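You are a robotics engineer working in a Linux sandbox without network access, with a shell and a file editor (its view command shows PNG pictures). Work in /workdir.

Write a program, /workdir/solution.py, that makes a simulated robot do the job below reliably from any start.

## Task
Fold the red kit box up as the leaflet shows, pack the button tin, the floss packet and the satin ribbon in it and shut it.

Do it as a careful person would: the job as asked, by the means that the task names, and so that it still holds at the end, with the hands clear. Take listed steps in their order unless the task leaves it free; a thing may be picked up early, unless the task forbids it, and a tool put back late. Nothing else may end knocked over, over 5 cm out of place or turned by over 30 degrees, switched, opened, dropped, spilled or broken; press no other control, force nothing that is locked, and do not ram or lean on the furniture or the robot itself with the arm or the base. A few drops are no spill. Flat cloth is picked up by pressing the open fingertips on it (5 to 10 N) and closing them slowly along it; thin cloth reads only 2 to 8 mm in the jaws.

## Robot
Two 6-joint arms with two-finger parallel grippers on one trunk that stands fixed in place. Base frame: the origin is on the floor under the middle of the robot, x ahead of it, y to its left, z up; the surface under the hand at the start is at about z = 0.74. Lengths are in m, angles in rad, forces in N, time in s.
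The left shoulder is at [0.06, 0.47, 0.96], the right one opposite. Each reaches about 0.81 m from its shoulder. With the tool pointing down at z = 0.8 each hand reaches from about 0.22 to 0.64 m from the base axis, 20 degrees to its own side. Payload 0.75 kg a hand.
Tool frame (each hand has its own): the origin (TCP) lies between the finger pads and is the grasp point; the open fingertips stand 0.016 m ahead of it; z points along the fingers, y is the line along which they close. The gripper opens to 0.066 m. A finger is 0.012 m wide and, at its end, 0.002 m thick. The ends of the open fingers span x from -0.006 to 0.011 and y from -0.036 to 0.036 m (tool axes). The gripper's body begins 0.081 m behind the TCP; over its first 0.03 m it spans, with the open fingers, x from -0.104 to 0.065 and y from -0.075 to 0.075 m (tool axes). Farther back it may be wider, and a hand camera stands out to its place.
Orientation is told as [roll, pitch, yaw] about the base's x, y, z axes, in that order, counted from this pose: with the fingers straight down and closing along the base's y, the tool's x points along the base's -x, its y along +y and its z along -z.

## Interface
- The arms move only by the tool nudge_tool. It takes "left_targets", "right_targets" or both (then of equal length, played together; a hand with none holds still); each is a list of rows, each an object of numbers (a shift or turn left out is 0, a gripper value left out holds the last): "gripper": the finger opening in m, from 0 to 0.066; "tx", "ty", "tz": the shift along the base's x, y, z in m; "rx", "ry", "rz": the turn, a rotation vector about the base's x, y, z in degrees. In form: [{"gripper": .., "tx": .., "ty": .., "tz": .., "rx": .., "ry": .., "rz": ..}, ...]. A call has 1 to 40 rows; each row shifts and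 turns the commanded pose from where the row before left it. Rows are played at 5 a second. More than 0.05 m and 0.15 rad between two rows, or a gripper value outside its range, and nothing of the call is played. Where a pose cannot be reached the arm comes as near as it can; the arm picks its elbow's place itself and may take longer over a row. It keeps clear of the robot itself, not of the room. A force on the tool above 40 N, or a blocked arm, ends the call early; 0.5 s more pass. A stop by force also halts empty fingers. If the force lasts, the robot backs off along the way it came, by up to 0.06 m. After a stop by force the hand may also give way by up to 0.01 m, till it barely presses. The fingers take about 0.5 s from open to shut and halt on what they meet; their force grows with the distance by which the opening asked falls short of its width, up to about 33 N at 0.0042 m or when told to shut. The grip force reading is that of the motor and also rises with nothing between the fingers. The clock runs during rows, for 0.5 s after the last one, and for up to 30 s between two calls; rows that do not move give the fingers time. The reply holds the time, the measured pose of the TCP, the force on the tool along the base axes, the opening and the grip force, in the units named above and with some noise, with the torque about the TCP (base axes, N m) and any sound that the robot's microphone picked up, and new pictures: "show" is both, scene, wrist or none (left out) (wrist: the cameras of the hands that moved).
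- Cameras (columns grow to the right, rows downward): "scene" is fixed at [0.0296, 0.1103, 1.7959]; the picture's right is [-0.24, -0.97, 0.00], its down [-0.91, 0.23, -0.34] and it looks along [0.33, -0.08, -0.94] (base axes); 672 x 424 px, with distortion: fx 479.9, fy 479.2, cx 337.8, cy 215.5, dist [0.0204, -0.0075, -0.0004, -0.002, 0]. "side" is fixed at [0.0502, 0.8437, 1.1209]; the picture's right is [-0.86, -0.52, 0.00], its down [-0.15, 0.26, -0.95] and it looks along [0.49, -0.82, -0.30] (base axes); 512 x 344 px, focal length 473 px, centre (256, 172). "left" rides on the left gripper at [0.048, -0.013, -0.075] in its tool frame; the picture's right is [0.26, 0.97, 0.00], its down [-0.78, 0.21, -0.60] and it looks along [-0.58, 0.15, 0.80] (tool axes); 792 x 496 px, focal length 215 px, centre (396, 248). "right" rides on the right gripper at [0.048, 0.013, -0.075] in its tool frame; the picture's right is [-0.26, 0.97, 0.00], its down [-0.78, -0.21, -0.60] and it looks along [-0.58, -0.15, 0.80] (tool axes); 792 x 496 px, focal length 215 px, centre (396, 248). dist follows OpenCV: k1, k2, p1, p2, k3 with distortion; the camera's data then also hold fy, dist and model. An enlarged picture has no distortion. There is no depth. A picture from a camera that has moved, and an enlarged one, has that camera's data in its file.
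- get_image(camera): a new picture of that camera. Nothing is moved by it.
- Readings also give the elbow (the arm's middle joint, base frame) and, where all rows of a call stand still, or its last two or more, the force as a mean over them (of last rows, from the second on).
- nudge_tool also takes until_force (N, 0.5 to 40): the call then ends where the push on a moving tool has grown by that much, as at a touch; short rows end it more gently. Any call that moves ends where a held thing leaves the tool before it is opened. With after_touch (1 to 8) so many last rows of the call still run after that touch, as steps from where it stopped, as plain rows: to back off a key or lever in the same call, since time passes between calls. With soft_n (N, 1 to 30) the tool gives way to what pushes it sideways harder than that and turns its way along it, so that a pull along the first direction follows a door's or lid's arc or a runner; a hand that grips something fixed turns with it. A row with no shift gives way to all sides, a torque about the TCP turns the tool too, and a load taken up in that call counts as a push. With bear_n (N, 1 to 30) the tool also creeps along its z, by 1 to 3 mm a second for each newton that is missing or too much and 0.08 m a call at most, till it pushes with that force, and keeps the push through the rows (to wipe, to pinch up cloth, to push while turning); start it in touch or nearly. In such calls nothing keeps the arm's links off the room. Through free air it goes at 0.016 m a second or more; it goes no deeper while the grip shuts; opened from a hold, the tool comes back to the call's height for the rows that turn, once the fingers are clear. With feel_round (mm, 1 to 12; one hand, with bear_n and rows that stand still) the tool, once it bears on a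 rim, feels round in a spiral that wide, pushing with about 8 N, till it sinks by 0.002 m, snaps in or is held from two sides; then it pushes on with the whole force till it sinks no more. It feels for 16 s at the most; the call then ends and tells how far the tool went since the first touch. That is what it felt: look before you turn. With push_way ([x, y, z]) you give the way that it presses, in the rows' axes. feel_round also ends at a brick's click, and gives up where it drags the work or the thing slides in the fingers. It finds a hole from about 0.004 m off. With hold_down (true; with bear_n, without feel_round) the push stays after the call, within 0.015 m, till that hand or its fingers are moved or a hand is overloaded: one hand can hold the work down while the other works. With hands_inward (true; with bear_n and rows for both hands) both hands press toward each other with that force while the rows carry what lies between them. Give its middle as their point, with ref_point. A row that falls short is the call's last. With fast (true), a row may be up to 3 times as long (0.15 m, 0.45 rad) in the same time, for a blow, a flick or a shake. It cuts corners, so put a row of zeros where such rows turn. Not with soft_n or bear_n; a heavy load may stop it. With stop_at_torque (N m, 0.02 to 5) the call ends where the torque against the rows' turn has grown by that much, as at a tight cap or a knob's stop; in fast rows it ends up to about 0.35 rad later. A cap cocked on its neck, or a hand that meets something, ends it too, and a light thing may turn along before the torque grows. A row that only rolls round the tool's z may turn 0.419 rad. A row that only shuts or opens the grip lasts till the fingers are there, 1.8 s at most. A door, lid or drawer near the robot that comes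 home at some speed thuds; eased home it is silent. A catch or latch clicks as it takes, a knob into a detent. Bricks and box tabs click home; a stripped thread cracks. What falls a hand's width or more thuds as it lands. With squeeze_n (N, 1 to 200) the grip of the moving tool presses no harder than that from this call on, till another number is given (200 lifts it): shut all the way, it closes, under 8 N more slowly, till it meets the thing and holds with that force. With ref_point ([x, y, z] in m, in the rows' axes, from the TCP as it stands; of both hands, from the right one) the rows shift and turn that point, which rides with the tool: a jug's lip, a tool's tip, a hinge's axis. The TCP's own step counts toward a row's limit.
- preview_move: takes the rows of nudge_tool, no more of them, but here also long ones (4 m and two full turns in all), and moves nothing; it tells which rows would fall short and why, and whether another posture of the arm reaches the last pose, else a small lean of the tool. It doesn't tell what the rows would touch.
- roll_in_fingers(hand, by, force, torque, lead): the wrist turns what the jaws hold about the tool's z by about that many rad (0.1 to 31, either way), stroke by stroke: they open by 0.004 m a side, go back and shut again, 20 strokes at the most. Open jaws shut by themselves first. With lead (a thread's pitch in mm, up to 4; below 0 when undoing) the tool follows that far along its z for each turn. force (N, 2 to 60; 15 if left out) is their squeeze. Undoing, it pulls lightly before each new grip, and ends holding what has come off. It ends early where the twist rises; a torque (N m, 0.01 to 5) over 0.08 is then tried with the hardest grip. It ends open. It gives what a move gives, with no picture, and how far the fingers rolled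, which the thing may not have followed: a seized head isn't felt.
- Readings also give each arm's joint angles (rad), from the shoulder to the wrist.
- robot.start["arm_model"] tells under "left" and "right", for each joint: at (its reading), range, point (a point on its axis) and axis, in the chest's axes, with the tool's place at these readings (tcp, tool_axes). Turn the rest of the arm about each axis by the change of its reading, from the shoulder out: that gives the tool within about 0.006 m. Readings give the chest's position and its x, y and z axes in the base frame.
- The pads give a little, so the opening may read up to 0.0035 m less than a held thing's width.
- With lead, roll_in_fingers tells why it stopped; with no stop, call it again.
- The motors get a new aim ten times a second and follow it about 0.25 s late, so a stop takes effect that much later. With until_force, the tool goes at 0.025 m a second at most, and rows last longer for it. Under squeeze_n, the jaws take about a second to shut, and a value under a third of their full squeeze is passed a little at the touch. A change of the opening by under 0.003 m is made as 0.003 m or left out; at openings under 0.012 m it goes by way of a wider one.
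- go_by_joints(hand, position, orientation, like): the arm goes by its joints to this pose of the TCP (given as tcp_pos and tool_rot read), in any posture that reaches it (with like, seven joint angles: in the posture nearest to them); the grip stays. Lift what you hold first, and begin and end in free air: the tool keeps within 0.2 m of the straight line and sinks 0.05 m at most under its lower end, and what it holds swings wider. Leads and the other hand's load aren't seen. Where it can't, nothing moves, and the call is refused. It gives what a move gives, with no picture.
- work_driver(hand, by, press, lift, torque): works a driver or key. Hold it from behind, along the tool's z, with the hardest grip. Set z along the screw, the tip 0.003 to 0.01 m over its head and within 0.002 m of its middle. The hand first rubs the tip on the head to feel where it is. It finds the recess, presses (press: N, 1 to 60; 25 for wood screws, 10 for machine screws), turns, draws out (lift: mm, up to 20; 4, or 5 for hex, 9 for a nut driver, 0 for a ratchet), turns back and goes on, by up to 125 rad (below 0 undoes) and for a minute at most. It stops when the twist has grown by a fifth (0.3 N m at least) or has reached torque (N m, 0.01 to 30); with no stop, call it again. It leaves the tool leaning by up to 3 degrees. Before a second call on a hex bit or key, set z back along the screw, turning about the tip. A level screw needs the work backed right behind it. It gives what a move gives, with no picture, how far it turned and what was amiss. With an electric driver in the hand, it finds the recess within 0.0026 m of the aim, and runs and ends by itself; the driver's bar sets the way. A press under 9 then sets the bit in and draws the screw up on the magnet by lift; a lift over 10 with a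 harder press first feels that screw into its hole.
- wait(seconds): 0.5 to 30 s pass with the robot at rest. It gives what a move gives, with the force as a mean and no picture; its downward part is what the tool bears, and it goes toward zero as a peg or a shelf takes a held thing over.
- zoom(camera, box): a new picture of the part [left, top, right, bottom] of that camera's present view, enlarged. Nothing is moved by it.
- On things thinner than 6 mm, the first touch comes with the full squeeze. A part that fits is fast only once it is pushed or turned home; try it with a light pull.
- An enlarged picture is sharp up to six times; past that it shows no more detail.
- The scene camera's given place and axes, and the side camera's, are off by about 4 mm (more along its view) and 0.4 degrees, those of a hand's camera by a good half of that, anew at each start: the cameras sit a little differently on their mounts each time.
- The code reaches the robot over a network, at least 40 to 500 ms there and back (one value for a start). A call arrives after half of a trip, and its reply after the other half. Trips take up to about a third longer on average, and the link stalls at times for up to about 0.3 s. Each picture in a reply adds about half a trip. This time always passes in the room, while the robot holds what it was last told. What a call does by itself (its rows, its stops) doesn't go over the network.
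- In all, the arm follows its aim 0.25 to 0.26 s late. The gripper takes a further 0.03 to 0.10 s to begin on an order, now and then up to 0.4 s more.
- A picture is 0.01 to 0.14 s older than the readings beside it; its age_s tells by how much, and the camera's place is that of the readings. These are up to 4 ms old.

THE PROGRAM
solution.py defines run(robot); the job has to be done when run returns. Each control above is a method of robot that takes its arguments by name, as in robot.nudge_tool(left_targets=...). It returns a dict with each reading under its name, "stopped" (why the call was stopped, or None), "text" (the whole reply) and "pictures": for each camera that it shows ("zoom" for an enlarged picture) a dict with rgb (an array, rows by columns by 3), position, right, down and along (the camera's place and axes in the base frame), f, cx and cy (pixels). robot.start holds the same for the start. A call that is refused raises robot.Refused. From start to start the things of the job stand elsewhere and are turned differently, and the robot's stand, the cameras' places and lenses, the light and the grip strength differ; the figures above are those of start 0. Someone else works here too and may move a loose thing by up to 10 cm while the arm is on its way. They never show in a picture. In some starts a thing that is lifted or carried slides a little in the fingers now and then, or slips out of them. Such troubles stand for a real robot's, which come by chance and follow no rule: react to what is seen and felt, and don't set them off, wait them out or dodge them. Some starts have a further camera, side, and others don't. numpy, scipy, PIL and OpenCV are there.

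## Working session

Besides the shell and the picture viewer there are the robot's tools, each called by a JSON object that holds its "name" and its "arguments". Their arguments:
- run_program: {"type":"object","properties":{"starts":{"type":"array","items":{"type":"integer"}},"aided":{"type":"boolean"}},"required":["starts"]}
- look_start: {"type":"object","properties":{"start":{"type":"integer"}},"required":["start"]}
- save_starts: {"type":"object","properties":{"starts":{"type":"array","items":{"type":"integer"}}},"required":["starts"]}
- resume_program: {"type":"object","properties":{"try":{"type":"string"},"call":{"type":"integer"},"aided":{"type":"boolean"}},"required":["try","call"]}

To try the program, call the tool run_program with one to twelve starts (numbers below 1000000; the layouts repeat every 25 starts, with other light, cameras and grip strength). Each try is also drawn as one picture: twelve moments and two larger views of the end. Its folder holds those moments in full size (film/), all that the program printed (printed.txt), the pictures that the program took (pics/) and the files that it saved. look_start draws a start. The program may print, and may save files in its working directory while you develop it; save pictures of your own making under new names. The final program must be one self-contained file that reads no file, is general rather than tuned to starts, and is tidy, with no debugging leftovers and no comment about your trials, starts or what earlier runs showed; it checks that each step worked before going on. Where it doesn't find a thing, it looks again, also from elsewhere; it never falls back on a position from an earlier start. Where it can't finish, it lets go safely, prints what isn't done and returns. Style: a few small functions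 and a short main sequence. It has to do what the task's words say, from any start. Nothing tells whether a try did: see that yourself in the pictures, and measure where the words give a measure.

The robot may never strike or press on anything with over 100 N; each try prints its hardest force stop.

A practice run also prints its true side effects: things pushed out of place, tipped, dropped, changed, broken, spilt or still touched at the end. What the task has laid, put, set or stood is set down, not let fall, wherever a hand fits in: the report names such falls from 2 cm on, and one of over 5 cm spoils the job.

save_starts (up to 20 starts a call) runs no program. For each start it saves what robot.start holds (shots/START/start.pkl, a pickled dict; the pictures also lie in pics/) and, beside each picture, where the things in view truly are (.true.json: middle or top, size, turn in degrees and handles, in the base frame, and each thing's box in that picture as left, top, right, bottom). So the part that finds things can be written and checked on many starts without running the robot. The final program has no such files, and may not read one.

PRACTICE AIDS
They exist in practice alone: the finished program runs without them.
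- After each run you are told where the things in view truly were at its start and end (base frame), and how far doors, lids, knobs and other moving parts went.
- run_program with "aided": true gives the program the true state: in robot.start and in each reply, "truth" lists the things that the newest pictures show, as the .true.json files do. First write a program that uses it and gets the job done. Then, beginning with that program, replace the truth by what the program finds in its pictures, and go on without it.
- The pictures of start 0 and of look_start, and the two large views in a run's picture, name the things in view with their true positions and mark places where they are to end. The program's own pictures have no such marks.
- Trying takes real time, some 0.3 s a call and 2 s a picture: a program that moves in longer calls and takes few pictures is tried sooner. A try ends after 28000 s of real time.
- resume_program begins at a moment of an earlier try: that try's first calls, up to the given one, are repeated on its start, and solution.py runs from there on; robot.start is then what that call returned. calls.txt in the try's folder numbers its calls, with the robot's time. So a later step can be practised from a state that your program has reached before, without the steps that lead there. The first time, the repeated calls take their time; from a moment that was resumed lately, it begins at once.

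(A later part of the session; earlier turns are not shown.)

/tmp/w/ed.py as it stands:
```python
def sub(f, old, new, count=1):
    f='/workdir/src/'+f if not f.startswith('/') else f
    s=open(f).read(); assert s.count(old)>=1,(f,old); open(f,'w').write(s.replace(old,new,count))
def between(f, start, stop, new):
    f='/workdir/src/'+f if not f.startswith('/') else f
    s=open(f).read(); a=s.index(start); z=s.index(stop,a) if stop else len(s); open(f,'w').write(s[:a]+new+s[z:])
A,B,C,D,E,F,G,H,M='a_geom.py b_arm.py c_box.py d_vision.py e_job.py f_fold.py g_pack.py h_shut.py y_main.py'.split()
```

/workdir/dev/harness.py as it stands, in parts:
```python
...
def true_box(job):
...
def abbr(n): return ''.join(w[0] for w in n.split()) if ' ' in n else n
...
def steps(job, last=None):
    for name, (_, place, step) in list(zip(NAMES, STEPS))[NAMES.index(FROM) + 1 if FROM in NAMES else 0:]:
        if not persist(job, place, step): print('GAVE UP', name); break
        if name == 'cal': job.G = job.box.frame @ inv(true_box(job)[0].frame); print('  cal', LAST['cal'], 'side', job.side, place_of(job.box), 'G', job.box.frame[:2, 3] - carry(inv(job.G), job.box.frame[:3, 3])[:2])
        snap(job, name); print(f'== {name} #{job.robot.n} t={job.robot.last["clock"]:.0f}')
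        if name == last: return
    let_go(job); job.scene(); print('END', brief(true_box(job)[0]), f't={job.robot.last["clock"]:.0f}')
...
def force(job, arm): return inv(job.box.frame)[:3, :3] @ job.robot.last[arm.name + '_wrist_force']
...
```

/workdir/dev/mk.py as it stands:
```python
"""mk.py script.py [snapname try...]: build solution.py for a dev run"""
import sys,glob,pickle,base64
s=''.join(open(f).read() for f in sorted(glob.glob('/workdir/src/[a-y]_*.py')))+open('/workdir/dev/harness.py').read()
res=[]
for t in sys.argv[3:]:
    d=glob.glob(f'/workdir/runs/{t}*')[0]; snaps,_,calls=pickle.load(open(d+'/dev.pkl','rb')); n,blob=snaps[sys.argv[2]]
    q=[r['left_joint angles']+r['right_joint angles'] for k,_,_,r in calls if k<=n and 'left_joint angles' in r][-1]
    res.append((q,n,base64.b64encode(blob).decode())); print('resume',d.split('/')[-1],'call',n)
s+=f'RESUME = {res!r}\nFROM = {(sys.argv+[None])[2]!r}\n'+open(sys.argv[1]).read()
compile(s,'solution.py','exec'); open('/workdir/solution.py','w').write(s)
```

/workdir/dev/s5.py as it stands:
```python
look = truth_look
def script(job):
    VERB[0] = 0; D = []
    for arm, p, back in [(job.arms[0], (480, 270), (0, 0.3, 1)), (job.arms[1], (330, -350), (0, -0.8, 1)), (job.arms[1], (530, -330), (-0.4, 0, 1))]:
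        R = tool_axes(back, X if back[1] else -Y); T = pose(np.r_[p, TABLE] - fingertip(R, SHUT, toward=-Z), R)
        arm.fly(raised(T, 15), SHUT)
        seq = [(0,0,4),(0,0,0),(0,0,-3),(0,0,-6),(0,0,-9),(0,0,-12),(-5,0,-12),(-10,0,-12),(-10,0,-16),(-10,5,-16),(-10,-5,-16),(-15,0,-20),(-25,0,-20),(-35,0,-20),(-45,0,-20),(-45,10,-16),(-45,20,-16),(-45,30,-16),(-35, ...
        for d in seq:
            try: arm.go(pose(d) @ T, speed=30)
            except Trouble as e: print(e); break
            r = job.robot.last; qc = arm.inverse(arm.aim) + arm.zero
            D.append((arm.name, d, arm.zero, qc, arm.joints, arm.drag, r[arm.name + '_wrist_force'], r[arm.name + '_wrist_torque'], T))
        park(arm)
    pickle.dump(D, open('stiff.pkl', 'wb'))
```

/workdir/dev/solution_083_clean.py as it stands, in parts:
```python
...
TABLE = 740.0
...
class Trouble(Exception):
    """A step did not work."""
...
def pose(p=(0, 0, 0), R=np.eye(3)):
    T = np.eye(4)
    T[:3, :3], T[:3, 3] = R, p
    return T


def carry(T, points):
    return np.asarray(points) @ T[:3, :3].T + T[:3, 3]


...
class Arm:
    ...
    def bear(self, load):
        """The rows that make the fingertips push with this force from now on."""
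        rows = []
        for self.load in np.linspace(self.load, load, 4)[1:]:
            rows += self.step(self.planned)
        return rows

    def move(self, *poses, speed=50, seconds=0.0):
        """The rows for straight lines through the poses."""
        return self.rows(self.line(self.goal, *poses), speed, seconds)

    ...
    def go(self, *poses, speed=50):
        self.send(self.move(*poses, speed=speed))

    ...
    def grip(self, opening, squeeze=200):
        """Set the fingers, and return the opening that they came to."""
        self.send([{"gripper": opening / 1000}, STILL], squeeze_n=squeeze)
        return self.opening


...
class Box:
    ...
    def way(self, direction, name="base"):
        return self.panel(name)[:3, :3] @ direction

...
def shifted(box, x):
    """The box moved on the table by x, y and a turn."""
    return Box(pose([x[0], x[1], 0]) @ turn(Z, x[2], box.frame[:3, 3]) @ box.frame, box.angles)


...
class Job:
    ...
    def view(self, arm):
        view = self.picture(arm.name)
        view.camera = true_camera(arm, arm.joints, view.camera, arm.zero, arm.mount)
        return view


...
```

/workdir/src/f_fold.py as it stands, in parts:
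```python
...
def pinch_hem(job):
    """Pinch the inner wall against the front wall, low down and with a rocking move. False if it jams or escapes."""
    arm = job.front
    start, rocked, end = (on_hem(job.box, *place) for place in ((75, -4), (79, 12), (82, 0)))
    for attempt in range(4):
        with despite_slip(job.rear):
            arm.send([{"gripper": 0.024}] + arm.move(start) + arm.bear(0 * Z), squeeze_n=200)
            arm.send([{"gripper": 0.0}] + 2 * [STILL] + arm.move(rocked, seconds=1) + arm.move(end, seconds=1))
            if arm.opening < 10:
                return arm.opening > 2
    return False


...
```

```bash
cd /workdir; python3 - <<'E'
exec(open('/tmp/w/ed.py').read())
sub(F,"[{\"gripper\": 0.024}] + arm.move(start) + arm.bear(0 * Z)","[{\"gripper\": 0.024}] + arm.bear(0 * Z) + arm.move(start)")
E
cat > dev/jam3.py <<'E'
_roll_over, _stand_side, _pinch_hem = roll_over, stand_side, pinch_hem; N = [0]
def stand_side(job, end):
    if N[0] or job.side > 0: _stand_side(job, end)
def roll_over(job):
    N[0] += 1
    ok = _roll_over(job); a = job.front; job.view(a); t = true_box(job)[0].angles
    print(f"  roll ok={ok} z{carry(a.tool, 16 * Z)[2] - TABLE:.0f} F{force(job, a)} w{a.opening:.0f}", *(f'{abbr(n)}={t[n]:.0f}' for n in ('front', 'rim', 'inner', 'far side', 'near side', 'far front ear', 'near front ear')))
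    if N[0] == 1 and job.side < 0:
        job.box = shifted(job.box, [10, 35, 3]); raise Trouble('injected')
    if N[0] == 1 and ok:
        a.grip(24); a.go(pose(job.box.way((0, -12, 52))) @ a.goal); print('  lifted off')
    return ok
def pinch_hem(job):
    ok = _pinch_hem(job); a = job.front
    print(f"  pinch ok={ok} z{carry(a.tool, 16 * Z)[2] - TABLE:.0f} w{a.opening:.1f}")
    return ok
def script(job): steps(job, 'lock')
E
i=0; for s in 1 -1; do for o in "0 0" "12 12" "-12 -12" "12 -12" "-12 12"; do i=$((i+1)); python3 dev/check.py $s /tmp/w/s5.py $o > /tmp/w/c$i.txt 2>&1 & done; done; wait; grep "FAIL\|Error" /tmp/w/c[0-9]*.txt; tail -qn1 /tmp/w/c[0-9]*.txt | tr '\n' ' '; python3 dev/mk.py dev/jam3.py
```

```text
clock 1167 clock 1193 clock 1166 clock 1167 clock 1168 clock 1166 clock 1193 clock 1193 clock 1193 clock 1194 
```

{"name": "run_program", "arguments": {"starts": [176,179,181,182,183,184,177,178], "aided": true}}

```text
start 176: the program ran to its end; ended at 627 s after 227 calls; force stops 0; side effects: none; picture: runs/089_start176/film.png
truly, at the start (base frame, m): red kit box middle [0.461, 0.03, 0.741], turned -174.0 degrees; button tin middle [0.603, 0.357, 0.749], turned 53.0 degrees; red kit box inside top [0.461, 0.029, 0.742], turned -174.0 degrees; floss packet middle [0.401, 0.294, 0.749], turned -65.0 degrees; satin ribbon middle [0.402, -0.429, 0.749], turned -56.0 degrees; red kit box right back ear middle [0.367, -0.09, 0.741], turned to 0.0 degrees (shut 90.0, open 0.0); red kit box inner wall middle [0.444, 0.196, 0.741], turned to -0.0 degrees (shut 90.0, open 0.0); red kit box right lid wing middle [0.387, -0.2, 0.741], turned to 0.0 degrees (shut 90.0, open 0.0); red kit box right front ear middle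 [0.343, 0.13, 0.741], turned to -0.0 degrees (shut 90.0, open 0.0); red kit box wall top middle [0.447, 0.169, 0.741], turned to -0.0 degrees (shut 90.0, open 0.0); red kit box front wall middle [0.45, 0.14, 0.741], turned to -0.0 degrees (shut 90.0, open 0.0); red kit box right side middle [0.355, 0.019, 0.741], turned to -0.0 degrees (shut 90.0, open 0.0); red kit box back wall middle [0.473, -0.08, 0.741], turned to -0.0 degrees (shut 90.0, open 0.0); red kit box lid middle [0.484, -0.186, 0.741], turned to 0.0 degrees (shut 90.0, open 0.0); red kit box left front ear middle [0.556, 0.152, 0.741], turned to -0.0 degrees (shut 90.0, open 0.0); red kit box lid flap middle [0.495, -0.289, 0.741], turned to 0.0 degrees (shut 90.0, open 0.0)
truly, at the end (base frame, m): red kit box middle [0.403, -0.027, 0.741], turned 177.0 degrees; button tin middle [0.603, 0.357, 0.749], turned 53.0 degrees; red kit box inside top [0.403, -0.028, 0.742], turned 177.0 degrees; floss packet middle [0.46, 0.396, 0.749], turned 2.0 degrees; satin ribbon middle [0.402, -0.429, 0.749], turned -56.0 degrees; red kit box right back ear middle [0.311, -0.132, 0.767], turned to -9.5 degrees (shut 90.0, open 0.0); red kit box wall top middle [0.407, 0.056, 0.793], turned to 91.3 degrees (shut 90.0, open 0.0); red kit box back wall middle [0.397, -0.137, 0.741], turned to -0.0 degrees (shut 90.0, open 0.0); red kit box front wall middle [0.407, 0.058, 0.767], turned to 89.5 degrees (shut 90.0, open 0.0); red kit box inner wall middle [0.407, 0.053, 0.767], turned to 87.9 degrees (shut 90.0, open 0.0); red kit box right front ear middle [0.355, 0.058, 0.767], turned to 89.6 degrees (shut 90.0, open 0.0); red kit box left front ear middle [0.459, 0.053, 0.767], turned to 89.6 degrees (shut 90.0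, open 0.0); red kit box right lid wing middle [0.294, -0.243, 0.741], turned to 0.1 degrees (shut 90.0, open 0.0); red kit box lid middle [0.392, -0.244, 0.741], turned to 0.0 degrees (shut 90.0, open 0.0); red kit box right side middle [0.321, -0.023, 0.767], turned to 89.4 degrees (shut 90.0, open 0.0); red kit box left back ear middle [0.479, -0.141, 0.767], turned to -0.7 degrees (shut 90.0, open 0.0)
truly, parts that move: red kit box right back ear turns from 90 (shut) to 0 (open) degrees: 0 at the start, -22.9 to 0 on the way, -9.5 at the end; red kit box inner wall turns from 90 (shut) to 0 (open) degrees: -0 at the start, -0.1 to 124.4 on the way, 87.9 at the end; red kit box right lid wing turns from 90 (shut) to 0 (open) degrees: 0 at the start, 0 to 0.1 on the way, 0.1 at the end; red kit box right front ear turns from 90 (shut) to 0 (open) degrees: -0 at the start, -23 to 133.1 on the way, 89.6 at the end; red kit box wall top turns from 90 (shut) to 0 (open) degrees: -0 at the start, -0 to 92.6 on the way, 91.3 at the end; red kit box front wall turns from 90 (shut) to 0 (open) degrees: -0 at the start, -0 to 92.2 on the way, 89.5 at the end; red kit box right side turns from 90 (shut) to 0 (open) degrees: -0 at the start, -0 to 147.3 on the way, 89.4 at the end; red kit box back wall turns from 90 (shut) to 0 (open) degrees: -0 at the start, -0.6 to -0 on the way, -0 at the end

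start 179: the program ran to its end; ended at 684 s after 270 calls; force stops 1, the hardest at 50 N; side effects: none; picture: runs/089_start179/film.png
truly, at the start (base frame, m): red kit box middle [0.46, 0.158, 0.741], turned 160.0 degrees; button tin middle [0.624, 0.293, 0.75], turned 162.0 degrees; red kit box inside top [0.46, 0.156, 0.742], turned 160.0 degrees; floss packet middle [0.367, 0.383, 0.749], turned 165.0 degrees; satin ribbon middle [0.441, -0.322, 0.749], turned 167.0 degrees; red kit box inner wall middle [0.518, 0.314, 0.741], turned to 0.0 degrees (shut 90.0, open 0.0); red kit box right front ear middle [0.399, 0.299, 0.741], turned to -0.0 degrees (shut 90.0, open 0.0); red kit box wall top middle [0.508, 0.288, 0.741], turned to 0.0 degrees (shut 90.0, open 0.0); red kit box front wall middle [0.499, 0.261, 0.741], turned to -0.0 degrees (shut 90.0, open 0.0); red kit box right lid wing middle [0.291, -0.016, 0.741], turned to 0.0 degrees (shut 90.0, open 0.0); red kit box lid middle [0.384, -0.047, 0.741], turned to 0.0 degrees (shut 90.0, open 0.0); red kit box right side middle [0.36, 0.195, 0.741], turned to -0.0 degrees (shut 90.0, open 0.0); red kit box lid flap middle [0.348, -0.143, 0.741], turned to 0.0 degrees (shut 90.0, open 0.0); red kit box left front ear middle [0.599, 0.225, 0.741], turned to 0.0 degrees (shut 90.0, open 0.0); red kit box right back ear middle [0.322, 0.092, 0.741], turned to 0.0 degrees (shut 90.0, open 0.0); red kit box back wall middle [0.421, 0.054, 0.741], turned to -0.0 degrees (shut 90.0, open 0.0)
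truly, at the end (base frame, m): red kit box middle [0.4, -0.02, 0.741], turned 179.0 degrees; button tin middle [0.472, 0.404, 0.749], turned -179.0 degrees; red kit box inside top [0.4, -0.022, 0.742], turned 179.0 degrees; floss packet middle [0.367, 0.383, 0.749], turned 165.0 degrees; satin ribbon middle [0.448, -0.429, 0.749], turned 166.0 degrees; red kit box right back ear middle [0.31, -0.128, 0.767], turned to -12.6 degrees (shut 90.0, open 0.0); red kit box wall top middle [0.402, 0.062, 0.793], turned to 90.7 degrees (shut 90.0, open 0.0); red kit box front wall middle [0.402, 0.064, 0.767], turned to 89.5 degrees (shut 90.0, open 0.0); red kit box back wall middle [0.397, -0.131, 0.741], turned to -0.0 degrees (shut 90.0, open 0.0); red kit box inner wall middle [0.402, 0.059, 0.767], turned to 88.5 degrees (shut 90.0, open 0.0); red kit box left front ear middle [0.454, 0.061, 0.767], turned to 89.6 degrees (shut 90.0, open 0.0); red kit box right front ear middle [0.35, 0.063, 0.767], turned to 89.6 degrees (shut 90.0, open 0.0); red kit box right lid wing middle [0.296, -0.24, 0.741], turned to 0.1 degrees (shut 90.0, open 0.0); red kit box lid middle [0.395, -0.238, 0.741], turned to 0.0 degrees (shut 90.0, open 0.0); red kit box right side middle [0.318, -0.019, 0.767], turned to 89.4 degrees (shut 90.0, open 0.0); red kit box left back ear middle [0.479, -0.132, 0.767], turned to -1.0 degrees (shut 90.0, open 0.0)
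truly, parts that move: red kit box inner wall turns from 90 (shut) to 0 (open) degrees: 0 at the start, -0.1 to 124 on the way, 88.5 at the end; red kit box right front ear turns from 90 (shut) to 0 (open) degrees: -0 at the start, -27.7 to 132.9 on the way, 89.6 at the end; red kit box wall top turns from 90 (shut) to 0 (open) degrees: 0 at the start, -0.1 to 91.6 on the way, 90.7 at the end; red kit box front wall turns from 90 (shut) to 0 (open) degrees: -0 at the start, -0 to 90.5 on the way, 89.5 at the end; red kit box right lid wing turns from 90 (shut) to 0 (open) degrees: 0 at the start, 0 to 0.1 on the way, 0.1 at the end; red kit box lid turns from 90 (shut) to 0 (open) degrees: 0 at the start, -0.2 to 0.2 on the way, 0 at the end; red kit box right side turns from 90 (shut) to 0 (open) degrees: -0 at the start, -0 to 149.6 on the way, 89.4 at the end; red kit box lid flap turns from 90 (shut) to 0 (open) degrees: 0 at the start, 0 to 0 on the way, 0 at the end

start 181: the program ran to its end; ended at 574 s after 216 calls; force stops 0; side effects: none; picture: runs/089_start181/film.png
truly, at the start (base frame, m): red kit box middle [0.443, -0.066, 0.741], turned 5.0 degrees; button tin middle [0.654, 0.322, 0.749], turned 73.0 degrees; red kit box inside top [0.442, -0.065, 0.742], turned 5.0 degrees; floss packet middle [0.349, 0.343, 0.749], turned 29.0 degrees; satin ribbon middle [0.47, -0.402, 0.749], turned 156.0 degrees; red kit box left front ear middle [0.346, -0.187, 0.741], turned to -0.0 degrees (shut 90.0, open 0.0); red kit box left side middle [0.336, -0.075, 0.741], turned to -0.0 degrees (shut 90.0, open 0.0); red kit box front wall middle [0.452, -0.177, 0.741], turned to -0.0 degrees (shut 90.0, open 0.0); red kit box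 wall top middle [0.454, -0.205, 0.741], turned to -0.0 degrees (shut 90.0, open 0.0); red kit box left lid wing middle [0.326, 0.146, 0.741], turned to 0.0 degrees (shut 90.0, open 0.0); red kit box inner wall middle [0.457, -0.233, 0.741], turned to -0.0 degrees (shut 90.0, open 0.0); red kit box left back ear middle [0.327, 0.034, 0.741], turned to 0.0 degrees (shut 90.0, open 0.0); red kit box lid middle [0.424, 0.151, 0.741], turned to 0.0 degrees (shut 90.0, open 0.0); red kit box back wall middle [0.433, 0.044, 0.741], turned to -0.0 degrees (shut 90.0, open 0.0); red kit box lid flap middle [0.416, 0.253, 0.741], turned to 0.0 degrees (shut 90.0, open 0.0); red kit box right front ear middle [0.558, -0.168, 0.741], turned to -0.0 degrees (shut 90.0, open 0.0)
truly, at the end (base frame, m): red kit box middle [0.393, 0.022, 0.741], turned 3.0 degrees; button tin middle [0.654, 0.322, 0.749], turned 73.0 degrees; red kit box inside top [0.393, 0.023, 0.742], turned 3.0 degrees; floss packet middle [0.444, 0.437, 0.749], turned 0.0 degrees; satin ribbon middle [0.47, -0.402, 0.749], turned 156.0 degrees; red kit box left back ear middle [0.301, 0.127, 0.767], turned to -9.8 degrees (shut 90.0, open 0.0); red kit box wall top middle [0.397, -0.061, 0.793], turned to 93.9 degrees (shut 90.0, open 0.0); red kit box front wall middle [0.397, -0.063, 0.767], turned to 89.5 degrees (shut 90.0, open 0.0); red kit box back wall middle [0.387, 0.132, 0.741], turned to -0.1 degrees (shut 90.0, open 0.0); red kit box inner wall middle [0.397, -0.058, 0.767], turned to 85.3 degrees (shut 90.0, open 0.0); red kit box left front ear middle [0.345, -0.063, 0.767], turned to 89.6 degrees (shut 90.0, open 0.0); red kit box right front ear middle [0.449, -0.058, 0.767], turned to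 89.6 degrees (shut 90.0, open 0.0); red kit box left lid wing middle [0.283, 0.238, 0.741], turned to 0.1 degrees (shut 90.0, open 0.0); red kit box lid middle [0.381, 0.239, 0.741], turned to 0.0 degrees (shut 90.0, open 0.0); red kit box left side middle [0.312, 0.018, 0.767], turned to 89.8 degrees (shut 90.0, open 0.0); red kit box right back ear middle [0.468, 0.136, 0.767], turned to -0.8 degrees (shut 90.0, open 0.0)
truly, parts that move: red kit box left front ear turns from 90 (shut) to 0 (open) degrees: -0 at the start, -23.6 to 142.1 on the way, 89.6 at the end; red kit box left side turns from 90 (shut) to 0 (open) degrees: -0 at the start, -0 to 147.5 on the way, 89.8 at the end; red kit box front wall turns from 90 (shut) to 0 (open) degrees: -0 at the start, -0 to 102.4 on the way, 89.5 at the end; red kit box wall top turns from 90 (shut) to 0 (open) degrees: -0 at the start, -0 to 97.7 on the way, 93.9 at the end; red kit box left lid wing turns from 90 (shut) to 0 (open) degrees: 0 at the start, 0 to 0.1 on the way, 0.1 at the end; red kit box inner wall turns from 90 (shut) to 0 (open) degrees: -0 at the start, -0.1 to 95.7 on the way, 85.3 at the end; red kit box left back ear turns from 90 (shut) to 0 (open) degrees: 0 at the start, -23.5 to 0 on the way, -9.8 at the end; red kit box lid turns from 90 (shut) to 0 (open) degrees: 0 at the start, -1.1 to 0.2 on the way, 0 at the end

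start 182: the program ran to its end; ended at 743 s after 263 calls; force stops 3, the hardest at 47 N; side effects: none; picture: runs/089_start182/film.png
truly, at the start (base frame, m): red kit box middle [0.459, 0.079, 0.741], turned -176.0 degrees; button tin middle [0.623, 0.314, 0.749], turned -178.0 degrees; red kit box inside top [0.459, 0.078, 0.742], turned -176.0 degrees; floss packet middle [0.489, 0.352, 0.749], turned -9.0 degrees; satin ribbon middle [0.565, -0.452, 0.749], turned 145.0 degrees; red kit box right front ear middle [0.344, 0.182, 0.741], turned to -0.0 degrees (shut 90.0, open 0.0); red kit box wall top middle [0.448, 0.218, 0.741], turned to -0.0 degrees (shut 90.0, open 0.0); red kit box inner wall middle [0.446, 0.246, 0.741], turned to -0.0 degrees (shut 90.0, open 0.0); red kit box front wall middle [0.45, 0.19, 0.741], turned to -0.0 degrees (shut 90.0, open 0.0); red kit box right back ear middle [0.361, -0.038, 0.741], turned to 0.0 degrees (shut 90.0, open 0.0); red kit box right side middle [0.352, 0.071, 0.741], turned to -0.0 degrees (shut 90.0, open 0.0); red kit box right lid wing middle [0.378, -0.149, 0.741], turned to 0.0 degrees (shut 90.0, open 0.0); red kit box back wall middle [0.467, -0.031, 0.741], turned to -0.0 degrees (shut 90.0, open 0.0); red kit box lid middle [0.475, -0.138, 0.741], turned to 0.0 degrees (shut 90.0, open 0.0); red kit box left front ear middle [0.556, 0.199, 0.741], turned to -0.0 degrees (shut 90.0, open 0.0); red kit box left side middle [0.565, 0.088, 0.741], turned to -0.0 degrees (shut 90.0, open 0.0)
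truly, at the end (base frame, m): red kit box middle [0.394, -0.021, 0.741], turned -179.0 degrees; button tin middle [0.623, 0.314, 0.749], turned -178.0 degrees; red kit box inside top [0.394, -0.023, 0.742], turned -179.0 degrees; floss packet middle [0.489, 0.352, 0.749], turned -9.0 degrees; satin ribbon middle [0.565, -0.452, 0.749], turned 145.0 degrees; red kit box right back ear middle [0.311, -0.133, 0.767], turned to -8.6 degrees (shut 90.0, open 0.0); red kit box wall top middle [0.392, 0.061, 0.793], turned to 92.7 degrees (shut 90.0, open 0.0); red kit box front wall middle [0.392, 0.063, 0.767], turned to 89.5 degrees (shut 90.0, open 0.0); red kit box back wall middle [0.397, -0.132, 0.741], turned to -0.2 degrees (shut 90.0, open 0.0); red kit box inner wall middle [0.392, 0.058, 0.767], turned to 86.5 degrees (shut 90.0, open 0.0); red kit box right front ear middle [0.34, 0.06, 0.767], turned to 89.6 degrees (shut 90.0, open 0.0); red kit box left front ear middle [0.444, 0.062, 0.767], turned to 89.6 degrees (shut 90.0, open 0.0); red kit box right lid wing middle [0.301, -0.245, 0.741], turned to 0.1 degrees (shut 90.0, open 0.0); red kit box lid middle [0.399, -0.239, 0.741], turned to 0.1 degrees (shut 90.0, open 0.0); red kit box left back ear middle [0.478, -0.129, 0.767], turned to -0.6 degrees (shut 90.0, open 0.0); red kit box right side middle [0.313, -0.023, 0.767], turned to 89.5 degrees (shut 90.0, open 0.0)
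truly, parts that move: red kit box right front ear turns from 90 (shut) to 0 (open) degrees: -0 at the start, -22.3 to 172 on the way, 89.6 at the end; red kit box wall top turns from 90 (shut) to 0 (open) degrees: -0 at the start, -0.1 to 120.3 on the way, 92.7 at the end; red kit box inner wall turns from 90 (shut) to 0 (open) degrees: -0 at the start, -0.2 to 120.3 on the way, 86.5 at the end; red kit box front wall turns from 90 (shut) to 0 (open) degrees: -0 at the start, -0 to 117.4 on the way, 89.5 at the end; red kit box right back ear turns from 90 (shut) to 0 (open) degrees: 0 at the start, -22.3 to 0 on the way, -8.6 at the end; red kit box right side turns from 90 (shut) to 0 (open) degrees: -0 at the start, -0 to 147 on the way, 89.5 at the end; red kit box right lid wing turns from 90 (shut) to 0 (open) degrees: 0 at the start, 0 to 0.1 on the way, 0.1 at the end; red kit box back wall turns from 90 (shut) to 0 (open) degrees: -0 at the start, -1 to 0.2 on the way, -0.2 at the end

start 183: the program ran to its end; ended at 671 s after 249 calls; force stops 0; side effects: none; picture: runs/089_start183/film.png
truly, at the start (base frame, m): red kit box middle [0.357, 0.119, 0.741], turned -40.0 degrees; button tin middle [0.32, 0.353, 0.749], turned 16.0 degrees; red kit box inside top [0.358, 0.12, 0.742], turned -40.0 degrees; floss packet middle [0.385, 0.513, 0.749], turned -75.0 degrees; satin ribbon middle [0.573, -0.22, 0.749], turned 169.0 degrees; red kit box front wall middle [0.286, 0.034, 0.741], turned to -0.0 degrees (shut 90.0, open 0.0); red kit box wall top middle [0.268, 0.013, 0.741], turned to -0.0 degrees (shut 90.0, open 0.0); red kit box inner wall middle [0.25, -0.009, 0.741], turned to -0.0 degrees (shut 90.0, open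 0.0); red kit box right front ear middle [0.367, -0.035, 0.741], turned to -0.0 degrees (shut 90.0, open 0.0); red kit box left front ear middle [0.204, 0.102, 0.741], turned to -0.0 degrees (shut 90.0, open 0.0); red kit box left lid wing middle [0.424, 0.352, 0.741], turned to 0.0 degrees (shut 90.0, open 0.0); red kit box right side middle [0.439, 0.05, 0.741], turned to -0.0 degrees (shut 90.0, open 0.0); red kit box left side middle [0.275, 0.188, 0.741], turned to -0.0 degrees (shut 90.0, open 0.0); red kit box lid flap middle [0.563, 0.364, 0.741], turned to 0.0 degrees (shut 90.0, open 0.0); red kit box lid middle [0.497, 0.286, 0.741], turned to 0.0 degrees (shut 90.0, open 0.0); red kit box left back ear middle [0.346, 0.272, 0.741], turned to 0.0 degrees (shut 90.0, open 0.0)
truly, at the end (base frame, m): red kit box middle [0.401, 0.018, 0.741], turned 0.0 degrees; button tin middle [0.472, 0.461, 0.749], turned -1.0 degrees; red kit box inside top [0.401, 0.019, 0.742], turned 0.0 degrees; floss packet middle [0.385, 0.513, 0.749], turned -75.0 degrees; satin ribbon middle [0.573, -0.22, 0.749], turned 169.0 degrees; red kit box left back ear middle [0.314, 0.127, 0.767], turned to -12.6 degrees (shut 90.0, open 0.0); red kit box wall top middle [0.401, -0.065, 0.793], turned to 93.4 degrees (shut 90.0, open 0.0); red kit box front wall middle [0.401, -0.067, 0.767], turned to 89.5 degrees (shut 90.0, open 0.0); red kit box back wall middle [0.401, 0.129, 0.741], turned to -0.0 degrees (shut 90.0, open 0.0); red kit box inner wall middle [0.401, -0.062, 0.767], turned to 85.8 degrees (shut 90.0, open 0.0); red kit box left front ear middle [0.349, -0.064, 0.767], turned to 89.6 degrees (shut 90.0, open 0.0); red kit box right front ear middle [0.452, -0.065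, 0.767], turned to 89.6 degrees (shut 90.0, open 0.0); red kit box left lid wing middle [0.303, 0.24, 0.741], turned to 0.1 degrees (shut 90.0, open 0.0); red kit box lid middle [0.401, 0.236, 0.741], turned to 0.0 degrees (shut 90.0, open 0.0); red kit box left side middle [0.32, 0.018, 0.767], turned to 89.6 degrees (shut 90.0, open 0.0); red kit box right back ear middle [0.482, 0.128, 0.767], turned to -0.8 degrees (shut 90.0, open 0.0)
truly, parts that move: red kit box front wall turns from 90 (shut) to 0 (open) degrees: -0 at the start, -0 to 104.1 on the way, 89.5 at the end; red kit box wall top turns from 90 (shut) to 0 (open) degrees: -0 at the start, -0 to 99.9 on the way, 93.4 at the end; red kit box inner wall turns from 90 (shut) to 0 (open) degrees: -0 at the start, -0.1 to 100.8 on the way, 85.8 at the end; red kit box right front ear turns from 90 (shut) to 0 (open) degrees: -0 at the start, -9.7 to 145.9 on the way, 89.6 at the end; red kit box left front ear turns from 90 (shut) to 0 (open) degrees: -0 at the start, -27.7 to 145.9 on the way, 89.6 at the end; red kit box left lid wing turns from 90 (shut) to 0 (open) degrees: 0 at the start, 0 to 0.1 on the way, 0.1 at the end; red kit box right side turns from 90 (shut) to 0 (open) degrees: -0 at the start, -0 to 142.4 on the way, 89.6 at the end; red kit box left side turns from 90 (shut) to 0 (open) degrees: -0 at the start, -0 to 149.4 on the way, 89.6 at the end

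start 184: the program ran to its end; ended at 882 s after 311 calls; force stops 0; side effects: none; picture: runs/089_start184/film.png
truly, at the start (base frame, m): red kit box middle [0.436, -0.056, 0.741], turned 11.0 degrees; button tin middle [0.652, 0.386, 0.749], turned 138.0 degrees; red kit box inside top [0.435, -0.055, 0.742], turned 11.0 degrees; floss packet middle [0.439, 0.378, 0.749], turned 170.0 degrees; satin ribbon middle [0.473, -0.321, 0.749], turned -15.0 degrees; red kit box lid middle [0.396, 0.158, 0.741], turned to 0.0 degrees (shut 90.0, open 0.0); red kit box lid flap middle [0.377, 0.259, 0.741], turned to 0.0 degrees (shut 90.0, open 0.0); red kit box left lid wing middle [0.298, 0.144, 0.741], turned to 0.0 degrees (shut 90.0, open 0.0); red kit box right lid wing middle [0.491, 0.18, 0.741], turned to 0.0 degrees (shut 90.0, open 0.0); red kit box left side middle [0.33, -0.075, 0.741], turned to 0.0 degrees (shut 90.0, open 0.0); red kit box left front ear middle [0.351, -0.185, 0.741], turned to -0.0 degrees (shut 90.0, open 0.0); red kit box back wall middle [0.415, 0.053, 0.741], turned to -0.0 degrees (shut 90.0, open 0.0); red kit box left back ear middle [0.31, 0.033, 0.741], turned to 0.0 degrees (shut 90.0, open 0.0); red kit box front wall middle [0.456, -0.165, 0.741], turned to -0.0 degrees (shut 90.0, open 0.0); red kit box wall top middle [0.461, -0.193, 0.741], turned to -0.0 degrees (shut 90.0, open 0.0); red kit box right back ear middle [0.52, 0.072, 0.741], turned to 0.0 degrees (shut 90.0, open 0.0)
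truly, at the end (base frame, m): red kit box middle [0.398, 0.023, 0.741], turned -1.0 degrees; button tin middle [0.652, 0.386, 0.749], turned 138.0 degrees; red kit box inside top [0.398, 0.024, 0.742], turned -1.0 degrees; floss packet middle [0.458, 0.431, 0.749], turned 180.0 degrees; satin ribbon middle [0.473, -0.321, 0.749], turned -15.0 degrees; red kit box lid flap middle [0.402, 0.344, 0.741], turned to 0.2 degrees (shut 90.0, open 0.0); red kit box left lid wing middle [0.303, 0.246, 0.741], turned to 0.1 degrees (shut 90.0, open 0.0); red kit box lid middle [0.401, 0.241, 0.741], turned to -0.0 degrees (shut 90.0, open 0.0); red kit box right lid wing middle [0.499, 0.243, 0.741], turned to 0.1 degrees (shut 90.0, open 0.0); red kit box left back ear middle [0.313, 0.134, 0.767], turned to -9.4 degrees (shut 90.0, open 0.0); red kit box back wall middle [0.4, 0.134, 0.741], turned to -0.0 degrees (shut 90.0, open 0.0); red kit box wall top middle [0.397, -0.084, 0.79], turned to 39.9 degrees (shut 90.0, open 0.0); red kit box right back ear middle [0.484, 0.132, 0.767], turned to -0.7 degrees (shut 90.0, open 0.0)
truly, parts that move: red kit box lid turns from 90 (shut) to 0 (open) degrees: 0 at the start, 0 to 0.2 on the way, -0 at the end; red kit box lid flap turns from 90 (shut) to 0 (open) degrees: 0 at the start, 0 to 0.3 on the way, 0.2 at the end; red kit box left lid wing turns from 90 (shut) to 0 (open) degrees: 0 at the start, 0 to 0.1 on the way, 0.1 at the end; red kit box right lid wing turns from 90 (shut) to 0 (open) degrees: 0 at the start, 0 to 0.1 on the way, 0.1 at the end; red kit box left side turns from 90 (shut) to 0 (open) degrees: 0 at the start, 0 to 148.2 on the way, 88.1 at the end; red kit box left front ear turns from 90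 (shut) to 0 (open) degrees: -0 at the start, -25.7 to 172 on the way, 91.1 at the end; red kit box back wall turns from 90 (shut) to 0 (open) degrees: -0 at the start, -0.2 to 1.7 on the way, -0 at the end; red kit box left back ear turns from 90 (shut) to 0 (open) degrees: 0 at the start, -25.6 to 0 on the way, -9.4 at the end

start 177: the program ran to its end; ended at 594 s after 204 calls; force stops 1, the hardest at 49 N; side effects: none; picture: runs/089_start177/film.png
truly, at the start (base frame, m): red kit box middle [0.369, 0.084, 0.741], turned 161.0 degrees; button tin middle [0.514, 0.343, 0.749], turned -37.0 degrees; red kit box inside top [0.369, 0.083, 0.742], turned 161.0 degrees; floss packet middle [0.376, 0.35, 0.749], turned -64.0 degrees; satin ribbon middle [0.601, -0.417, 0.749], turned -30.0 degrees; red kit box back wall middle [0.333, -0.02, 0.741], turned to -0.0 degrees (shut 90.0, open 0.0); red kit box lid middle [0.298, -0.121, 0.741], turned to -0.0 degrees (shut 90.0, open 0.0); red kit box left back ear middle [0.434, -0.054, 0.741], turned to 0.0 degrees (shut 90.0, open 0.0); red kit box left lid wing middle [0.389, -0.157, 0.741], turned to 0.0 degrees (shut 90.0, open 0.0); red kit box right back ear middle [0.232, 0.016, 0.741], turned to 0.0 degrees (shut 90.0, open 0.0); red kit box right lid wing middle [0.204, -0.093, 0.741], turned to 0.0 degrees (shut 90.0, open 0.0); red kit box left side middle [0.47, 0.049, 0.741], turned to -0.0 degrees (shut 90.0, open 0.0); red kit box lid flap middle [0.264, -0.218, 0.741], turned to 0.0 degrees (shut 90.0, open 0.0); red kit box right side middle [0.268, 0.12, 0.741], turned to -0.0 degrees (shut 90.0, open 0.0); red kit box inner wall middle [0.424, 0.242, 0.741],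 turned to -0.0 degrees (shut 90.0, open 0.0); red kit box wall top middle [0.415, 0.216, 0.741], turned to -0.0 degrees (shut 90.0, open 0.0)
truly, at the end (base frame, m): red kit box middle [0.404, -0.024, 0.741], turned 179.0 degrees; button tin middle [0.514, 0.343, 0.749], turned -37.0 degrees; red kit box inside top [0.404, -0.025, 0.742], turned 179.0 degrees; floss packet middle [0.376, 0.35, 0.749], turned -64.0 degrees; satin ribbon middle [0.601, -0.417, 0.749], turned -30.0 degrees; red kit box right back ear middle [0.314, -0.131, 0.767], turned to -12.6 degrees (shut 90.0, open 0.0); red kit box wall top middle [0.406, 0.058, 0.793], turned to 90.5 degrees (shut 90.0, open 0.0); red kit box front wall middle [0.406, 0.061, 0.767], turned to 89.5 degrees (shut 90.0, open 0.0); red kit box back wall middle [0.401, -0.135, 0.741], turned to -0.0 degrees (shut 90.0, open 0.0); red kit box inner wall middle [0.406, 0.056, 0.767], turned to 88.7 degrees (shut 90.0, open 0.0); red kit box right front ear middle [0.354, 0.06, 0.767], turned to 89.6 degrees (shut 90.0, open 0.0); red kit box left front ear middle [0.458, 0.057, 0.767], turned to 89.6 degrees (shut 90.0, open 0.0); red kit box right lid wing middle [0.3, -0.243, 0.741], turned to 0.1 degrees (shut 90.0, open 0.0); red kit box lid middle [0.398, -0.242, 0.741], turned to 0.0 degrees (shut 90.0, open 0.0); red kit box right side middle [0.323, -0.022, 0.767], turned to 89.4 degrees (shut 90.0, open 0.0); red kit box left back ear middle [0.483, -0.136, 0.767], turned to -0.6 degrees (shut 90.0, open 0.0)
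truly, parts that move: red kit box back wall turns from 90 (shut) to 0 (open) degrees: -0 at the start, -1.2 to 0.1 on the way, -0 at the end; red kit box lid turns from 90 (shut) to 0 (open) degrees: -0 at the start, -0.1 to 0.2 on the way, 0 at the end; red kit box left back ear turns from 90 (shut) to 0 (open) degrees: 0 at the start, -6 to 0 on the way, -0.6 at the end; red kit box left lid wing turns from 90 (shut) to 0 (open) degrees: 0 at the start, 0 to 0.1 on the way, 0.1 at the end; red kit box right back ear turns from 90 (shut) to 0 (open) degrees: 0 at the start, -27.7 to 0 on the way, -12.6 at the end; red kit box right lid wing turns from 90 (shut) to 0 (open) degrees: 0 at the start, 0 to 0.1 on the way, 0.1 at the end; red kit box left side turns from 90 (shut) to 0 (open) degrees: -0 at the start, -0 to 140.6 on the way, 89.4 at the end; red kit box lid flap turns from 90 (shut) to 0 (open) degrees: 0 at the start, 0 to 0.3 on the way, 0.3 at the end

start 178: the program ran to its end; ended at 746 s after 246 calls; force stops 1, the hardest at 49 N; side effects: none; picture: runs/089_start178/film.png
truly, at the start (base frame, m): red kit box middle [0.502, 0.2, 0.741], turned 161.0 degrees; button tin middle [0.6, 0.381, 0.751], turned 104.0 degrees; red kit box inside top [0.501, 0.199, 0.742], turned 161.0 degrees; floss packet middle [0.718, 0.427, 0.749], turned -29.0 degrees; satin ribbon middle [0.455, -0.302, 0.749], turned -123.0 degrees; red kit box right lid wing middle [0.337, 0.022, 0.741], turned to 0.0 degrees (shut 90.0, open 0.0); red kit box lid middle [0.431, -0.006, 0.741], turned to 0.0 degrees (shut 90.0, open 0.0); red kit box right back ear middle [0.365, 0.13, 0.741], turned to 0.0 degrees (shut 90.0, open 0.0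); red kit box lid flap middle [0.398, -0.103, 0.741], turned to 0.0 degrees (shut 90.0, open 0.0); red kit box right front ear middle [0.437, 0.34, 0.741], turned to -0.0 degrees (shut 90.0, open 0.0); red kit box back wall middle [0.466, 0.095, 0.741], turned to -0.0 degrees (shut 90.0, open 0.0); red kit box right side middle [0.4, 0.235, 0.741], turned to -0.0 degrees (shut 90.0, open 0.0); red kit box front wall middle [0.537, 0.305, 0.741], turned to -0.0 degrees (shut 90.0, open 0.0); red kit box wall top middle [0.547, 0.332, 0.741], turned to -0.0 degrees (shut 90.0, open 0.0); red kit box left lid wing middle [0.523, -0.041, 0.741], turned to 0.0 degrees (shut 90.0, open 0.0); red kit box inner wall middle [0.556, 0.358, 0.741], turned to -0.0 degrees (shut 90.0, open 0.0)
truly, at the end (base frame, m): red kit box middle [0.392, -0.018, 0.741], turned 179.0 degrees; button tin middle [0.419, 0.414, 0.749], turned 1.0 degrees; red kit box inside top [0.392, -0.019, 0.742], turned 179.0 degrees; floss packet middle [0.718, 0.427, 0.749], turned -29.0 degrees; satin ribbon middle [0.474, -0.429, 0.749], turned -124.0 degrees; red kit box right back ear middle [0.303, -0.126, 0.767], turned to -12.6 degrees (shut 90.0, open 0.0); red kit box wall top middle [0.394, 0.065, 0.793], turned to 90.7 degrees (shut 90.0, open 0.0); red kit box front wall middle [0.394, 0.067, 0.767], turned to 89.5 degrees (shut 90.0, open 0.0); red kit box inner wall middle [0.394, 0.062, 0.767], turned to 88.5 degrees (shut 90.0, open 0.0); red kit box back wall middle [0.391, -0.129, 0.741], turned to -0.1 degrees (shut 90.0, open 0.0); red kit box left front ear middle [0.446, 0.064, 0.767], turned to 89.6 degrees (shut 90.0, open 0.0); red kit box right front ear middle [0.342,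 0.065, 0.767], turned to 89.6 degrees (shut 90.0, open 0.0); red kit box right lid wing middle [0.29, -0.237, 0.741], turned to 0.1 degrees (shut 90.0, open 0.0); red kit box lid middle [0.389, -0.236, 0.741], turned to 0.0 degrees (shut 90.0, open 0.0); red kit box right side middle [0.311, -0.016, 0.767], turned to 89.4 degrees (shut 90.0, open 0.0); red kit box left back ear middle [0.472, -0.129, 0.767], turned to -0.8 degrees (shut 90.0, open 0.0)
truly, parts that move: red kit box right lid wing turns from 90 (shut) to 0 (open) degrees: 0 at the start, 0 to 0.1 on the way, 0.1 at the end; red kit box lid turns from 90 (shut) to 0 (open) degrees: 0 at the start, -0.2 to 0.3 on the way, 0 at the end; red kit box right back ear turns from 90 (shut) to 0 (open) degrees: 0 at the start, -27.7 to 0 on the way, -12.6 at the end; red kit box lid flap turns from 90 (shut) to 0 (open) degrees: 0 at the start, 0 to 0.3 on the way, 0.3 at the end; red kit box right front ear turns from 90 (shut) to 0 (open) degrees: -0 at the start, -27.7 to 134.6 on the way, 89.6 at the end; red kit box back wall turns from 90 (shut) to 0 (open) degrees: -0 at the start, -1.1 to 0.1 on the way, -0.1 at the end; red kit box right side turns from 90 (shut) to 0 (open) degrees: -0 at the start, -0 to 149.1 on the way, 89.4 at the end; red kit box front wall turns from 90 (shut) to 0 (open) degrees: -0 at the start, -0 to 90.6 on the way, 89.5 at the end
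```

```bash
cd /workdir; for d in runs/089_*; do echo "--- $d"; grep -v '^$' $d/printed.txt | sed -n '/== front/,$p' | grep -v "^Trouble: stopped" | sed 's/(the readings are from after the stop); the commanded pose is now the m[a-z]*//; s/; the commanded pose is now the measured one//' | cut -c1-140; done
```

```text
--- runs/089_start176
== front #180 t=485
  roll ok=False z52 F[-8.3  8.3 24.2] w30 front=92 rim=19 inner=99 fs=84 ns=85 ffe=102 nfe=103
  #196 F front 50/51 inner 68/66    
  roll ok=True z24 F[-9.3 10.3  9.2] w14 front=90 rim=48 inner=166 fs=87 ns=87 ffe=90 nfe=90
  pinch ok=True z14 w5.3
  #218 !!  click, click grip<seat_tabs<lock_front_wall
  #227 F front 88/90    
== lock #227 t=627
--- runs/089_start177
== front #144 t=416
  roll ok=True z20 F[1.2 1.  5. ] w12 front=90 rim=53 inner=173 fs=88 ns=89 ffe=90 nfe=90
  lifted off
  #160 !! stopped in row 1 (left hand): the force on the tool passed its limit at 49 N   pinch_hem<pinch_hem<lock_front_wall
  #171 L flap 0/0    
  #173 F front 52/49 inner 91/90    
  roll ok=True z15 F[-8.6  8.8  3. ] w10 front=90 rim=47 inner=174 fs=89 ns=89 ffe=90 nfe=90
  pinch ok=True z13 w5.3
  #195 !!  click, click grip<seat_tabs<lock_front_wall
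  #204 F front 88/90    
== lock #204 t=594
--- runs/089_start178
== front #186 t=546
  roll ok=True z26 F[-0.2  1.5  8.8] w14 front=90 rim=50 inner=170 fs=88 ns=88 ffe=90 nfe=90
  lifted off
  #202 !! stopped in row 1 (left hand): the force on the tool passed its limit at 49 N   pinch_hem<pinch_hem<lock_front_wall
  #213 L flap 5/0    
  #215 F front 54/49 inner 92/93 (395,-21,-1.5) ERR [-0.2  3.5] 0.4  
  roll ok=True z16 F[-9.9  8.6  3.9] w8 front=90 rim=49 inner=174 fs=89 ns=90 ffe=90 nfe=90
  pinch ok=True z12 w5.4
  #237 !!  click, click grip<seat_tabs<lock_front_wall
  #246 F front 89/90    
== lock #246 t=745
--- runs/089_start179
== front #210 t=514
  roll ok=True z18 F[-8.3  9.8  2.2] w13 front=90 rim=60 inner=173 fs=88 ns=88 ffe=90 nfe=90
  lifted off
  #226 !! stopped in row 1 (left hand): the force on the tool passed its limit at 50 N   pinch_hem<pinch_hem<lock_front_wall
  #237 L flap -1/0    
  #239 F front 54/48 inner 91/93    
  roll ok=True z14 F[-8.9  7.9  1.6] w12 front=90 rim=55 inner=176 fs=88 ns=90 ffe=90 nfe=90
  pinch ok=True z14 w5.4
  #261 !!  click, click grip<seat_tabs<lock_front_wall
  #270 F front 89/90    
== lock #270 t=684
--- runs/089_start181
== front #162 t=424
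  roll ok=False z57 F[-6.5  3.4 22.2] w11 front=101 rim=49 inner=74 fs=80 ns=80 ffe=142 nfe=142
Trouble: injected
  #183 L flap -1/0    
  #185 F front 57/57 inner 44/42    
  roll ok=True z20 F[-10.3  10.9   7. ] w16 front=90 rim=96 inner=163 fs=90 ns=90 ffe=90 nfe=90
  pinch ok=True z14 w5.2
  #204 !!  click, click grip<seat_tabs<lock_front_wall
  #216 F front 89/90    
== lock #216 t=574
--- runs/089_start182
== front #144 t=394
  roll ok=True z38 F[-4.9  4.1 16.5] w15 front=104 rim=114 inner=135 fs=69 ns=69 ffe=172 nfe=172
  lifted off
  #160 !! stopped in row 1 (left hand): the force on the tool passed its limit at 47 N   pinch_hem<pinch_hem<lock_front_wall
  #171 L flap 2/0 (397,-24,-0.9) ERR [4.6 0.2] -0.3  
  #173 F front 60/62 inner 89/83    
  roll ok=True z42 F[-9.6  9.2 21.1] w36 front=91 rim=42 inner=115 fs=92 ns=89 ffe=107 nfe=102
  #185 !! stopped in row 8 (left hand): the force on the tool passed its limit at 40 N   pinch_hem<pinch_hem<lock_front_wall
  #196 L flap -0/0 (398,-21,-1.6) ERR [ 5.4 -0.1] -0.5  
  #198 F front 62/65 inner 105/109    
  roll ok=True z41 F[-6.6  5.8 20.5] w36 front=91 rim=33 inner=116 fs=92 ns=87 ffe=106 nfe=97
  #211 !! stopped in row 13 (left hand): the force on the tool passed its limit at 40 N   pinch_hem<pinch_hem<lock_front_wall
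  #222 L flap 1/0 (401,-20,-3.1) ERR [4.7 0. ] -0.5  
  #224 F front 61/64 inner 100/109    
  #232 F (392,-25,1.0)   
  roll ok=True z16 F[-8.6  9.7  4.6] w10 front=90 rim=73 inner=174 fs=89 ns=89 ffe=91 nfe=91
  pinch ok=True z13 w5.6
  #251 !!  click, click grip<seat_tabs<lock_front_wall
  #263 F front 88/90    
== lock #263 t=743
--- runs/089_start183
== front #195 t=514
  roll ok=False z55 F[-6.5  2.  21.9] w11 front=103 rim=48 inner=73 fs=80 ns=80 ffe=146 nfe=146
Trouble: injected
  #216 L flap 1/0 (400,18,0.7) ERR [ 1.8 -3. ] 0.2  
  #218 F front 57/58 inner 46/42    
  roll ok=True z23 F[-9.1 10.4  7.4] w16 front=90 rim=100 inner=161 fs=90 ns=90 ffe=90 nfe=90
  pinch ok=True z17 w5.5
  #237 !!  click, click grip<seat_tabs<lock_front_wall
  #249 F front 89/90    
== lock #249 t=670
--- runs/089_start184
== front #201 t=547
  roll ok=True z38 F[-3.6  0.3 12.9] w20 front=112 rim=104 inner=106 fs=70 ns=72 ffe=172 nfe=172
Trouble: injected
  #210 !! stopped in row 8 (right hand): the held thing left the tool  let_up<let_go<start_afresh
  #221 L flap 2/0 (400,31,2.5) ERR [3.1 1.1] 0.2  
  #223 F front 63/64 inner 95/89    
  #231 F (390,18,-0.8)   
  roll ok=True z44 F[-11.2  11.4  22.5] w37 front=91 rim=28 inner=111 fs=92 ns=88 ffe=112 nfe=102
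Trouble: row 1 (row 1: the arm can't take that pose from this posture; short by 0.0 m and 0.07 rad)
  #255 L flap 2/0 (395,14,-0.4) ERR [2.9 1.2] 0.2  
  #257 F front 63/64 inner 102/104   a=0.64 
  #265 F (390,31,-0.6)   
  roll ok=True z45 F[-10.6  11.5  22. ] w37 front=91 rim=28 inner=110 fs=92 ns=88 ffe=113 nfe=102
Trouble: row 1 (row 1: the arm can't take that pose from this posture; short by 0.0 m and 0.07 rad)
  #289 L flap 2/0 (394,27,-0.2) ERR [3.4 0.6] 0.2  
  #291 F front 64/64 inner 101/104    
  roll ok=True z44 F[-9.5  9.  21. ] w38 front=90 rim=2 inner=110 fs=92 ns=88 ffe=111 nfe=92
Trouble: row 1 (row 1: the arm can't take that pose from this posture; short by 0.0 m and 0.07 rad)
GAVE UP lock
END (392,24,-0.3) front=90 rim=40 inner=148 fs=92 ffe=111 ns=88 nfe=92 nbe=-9 t=882
```

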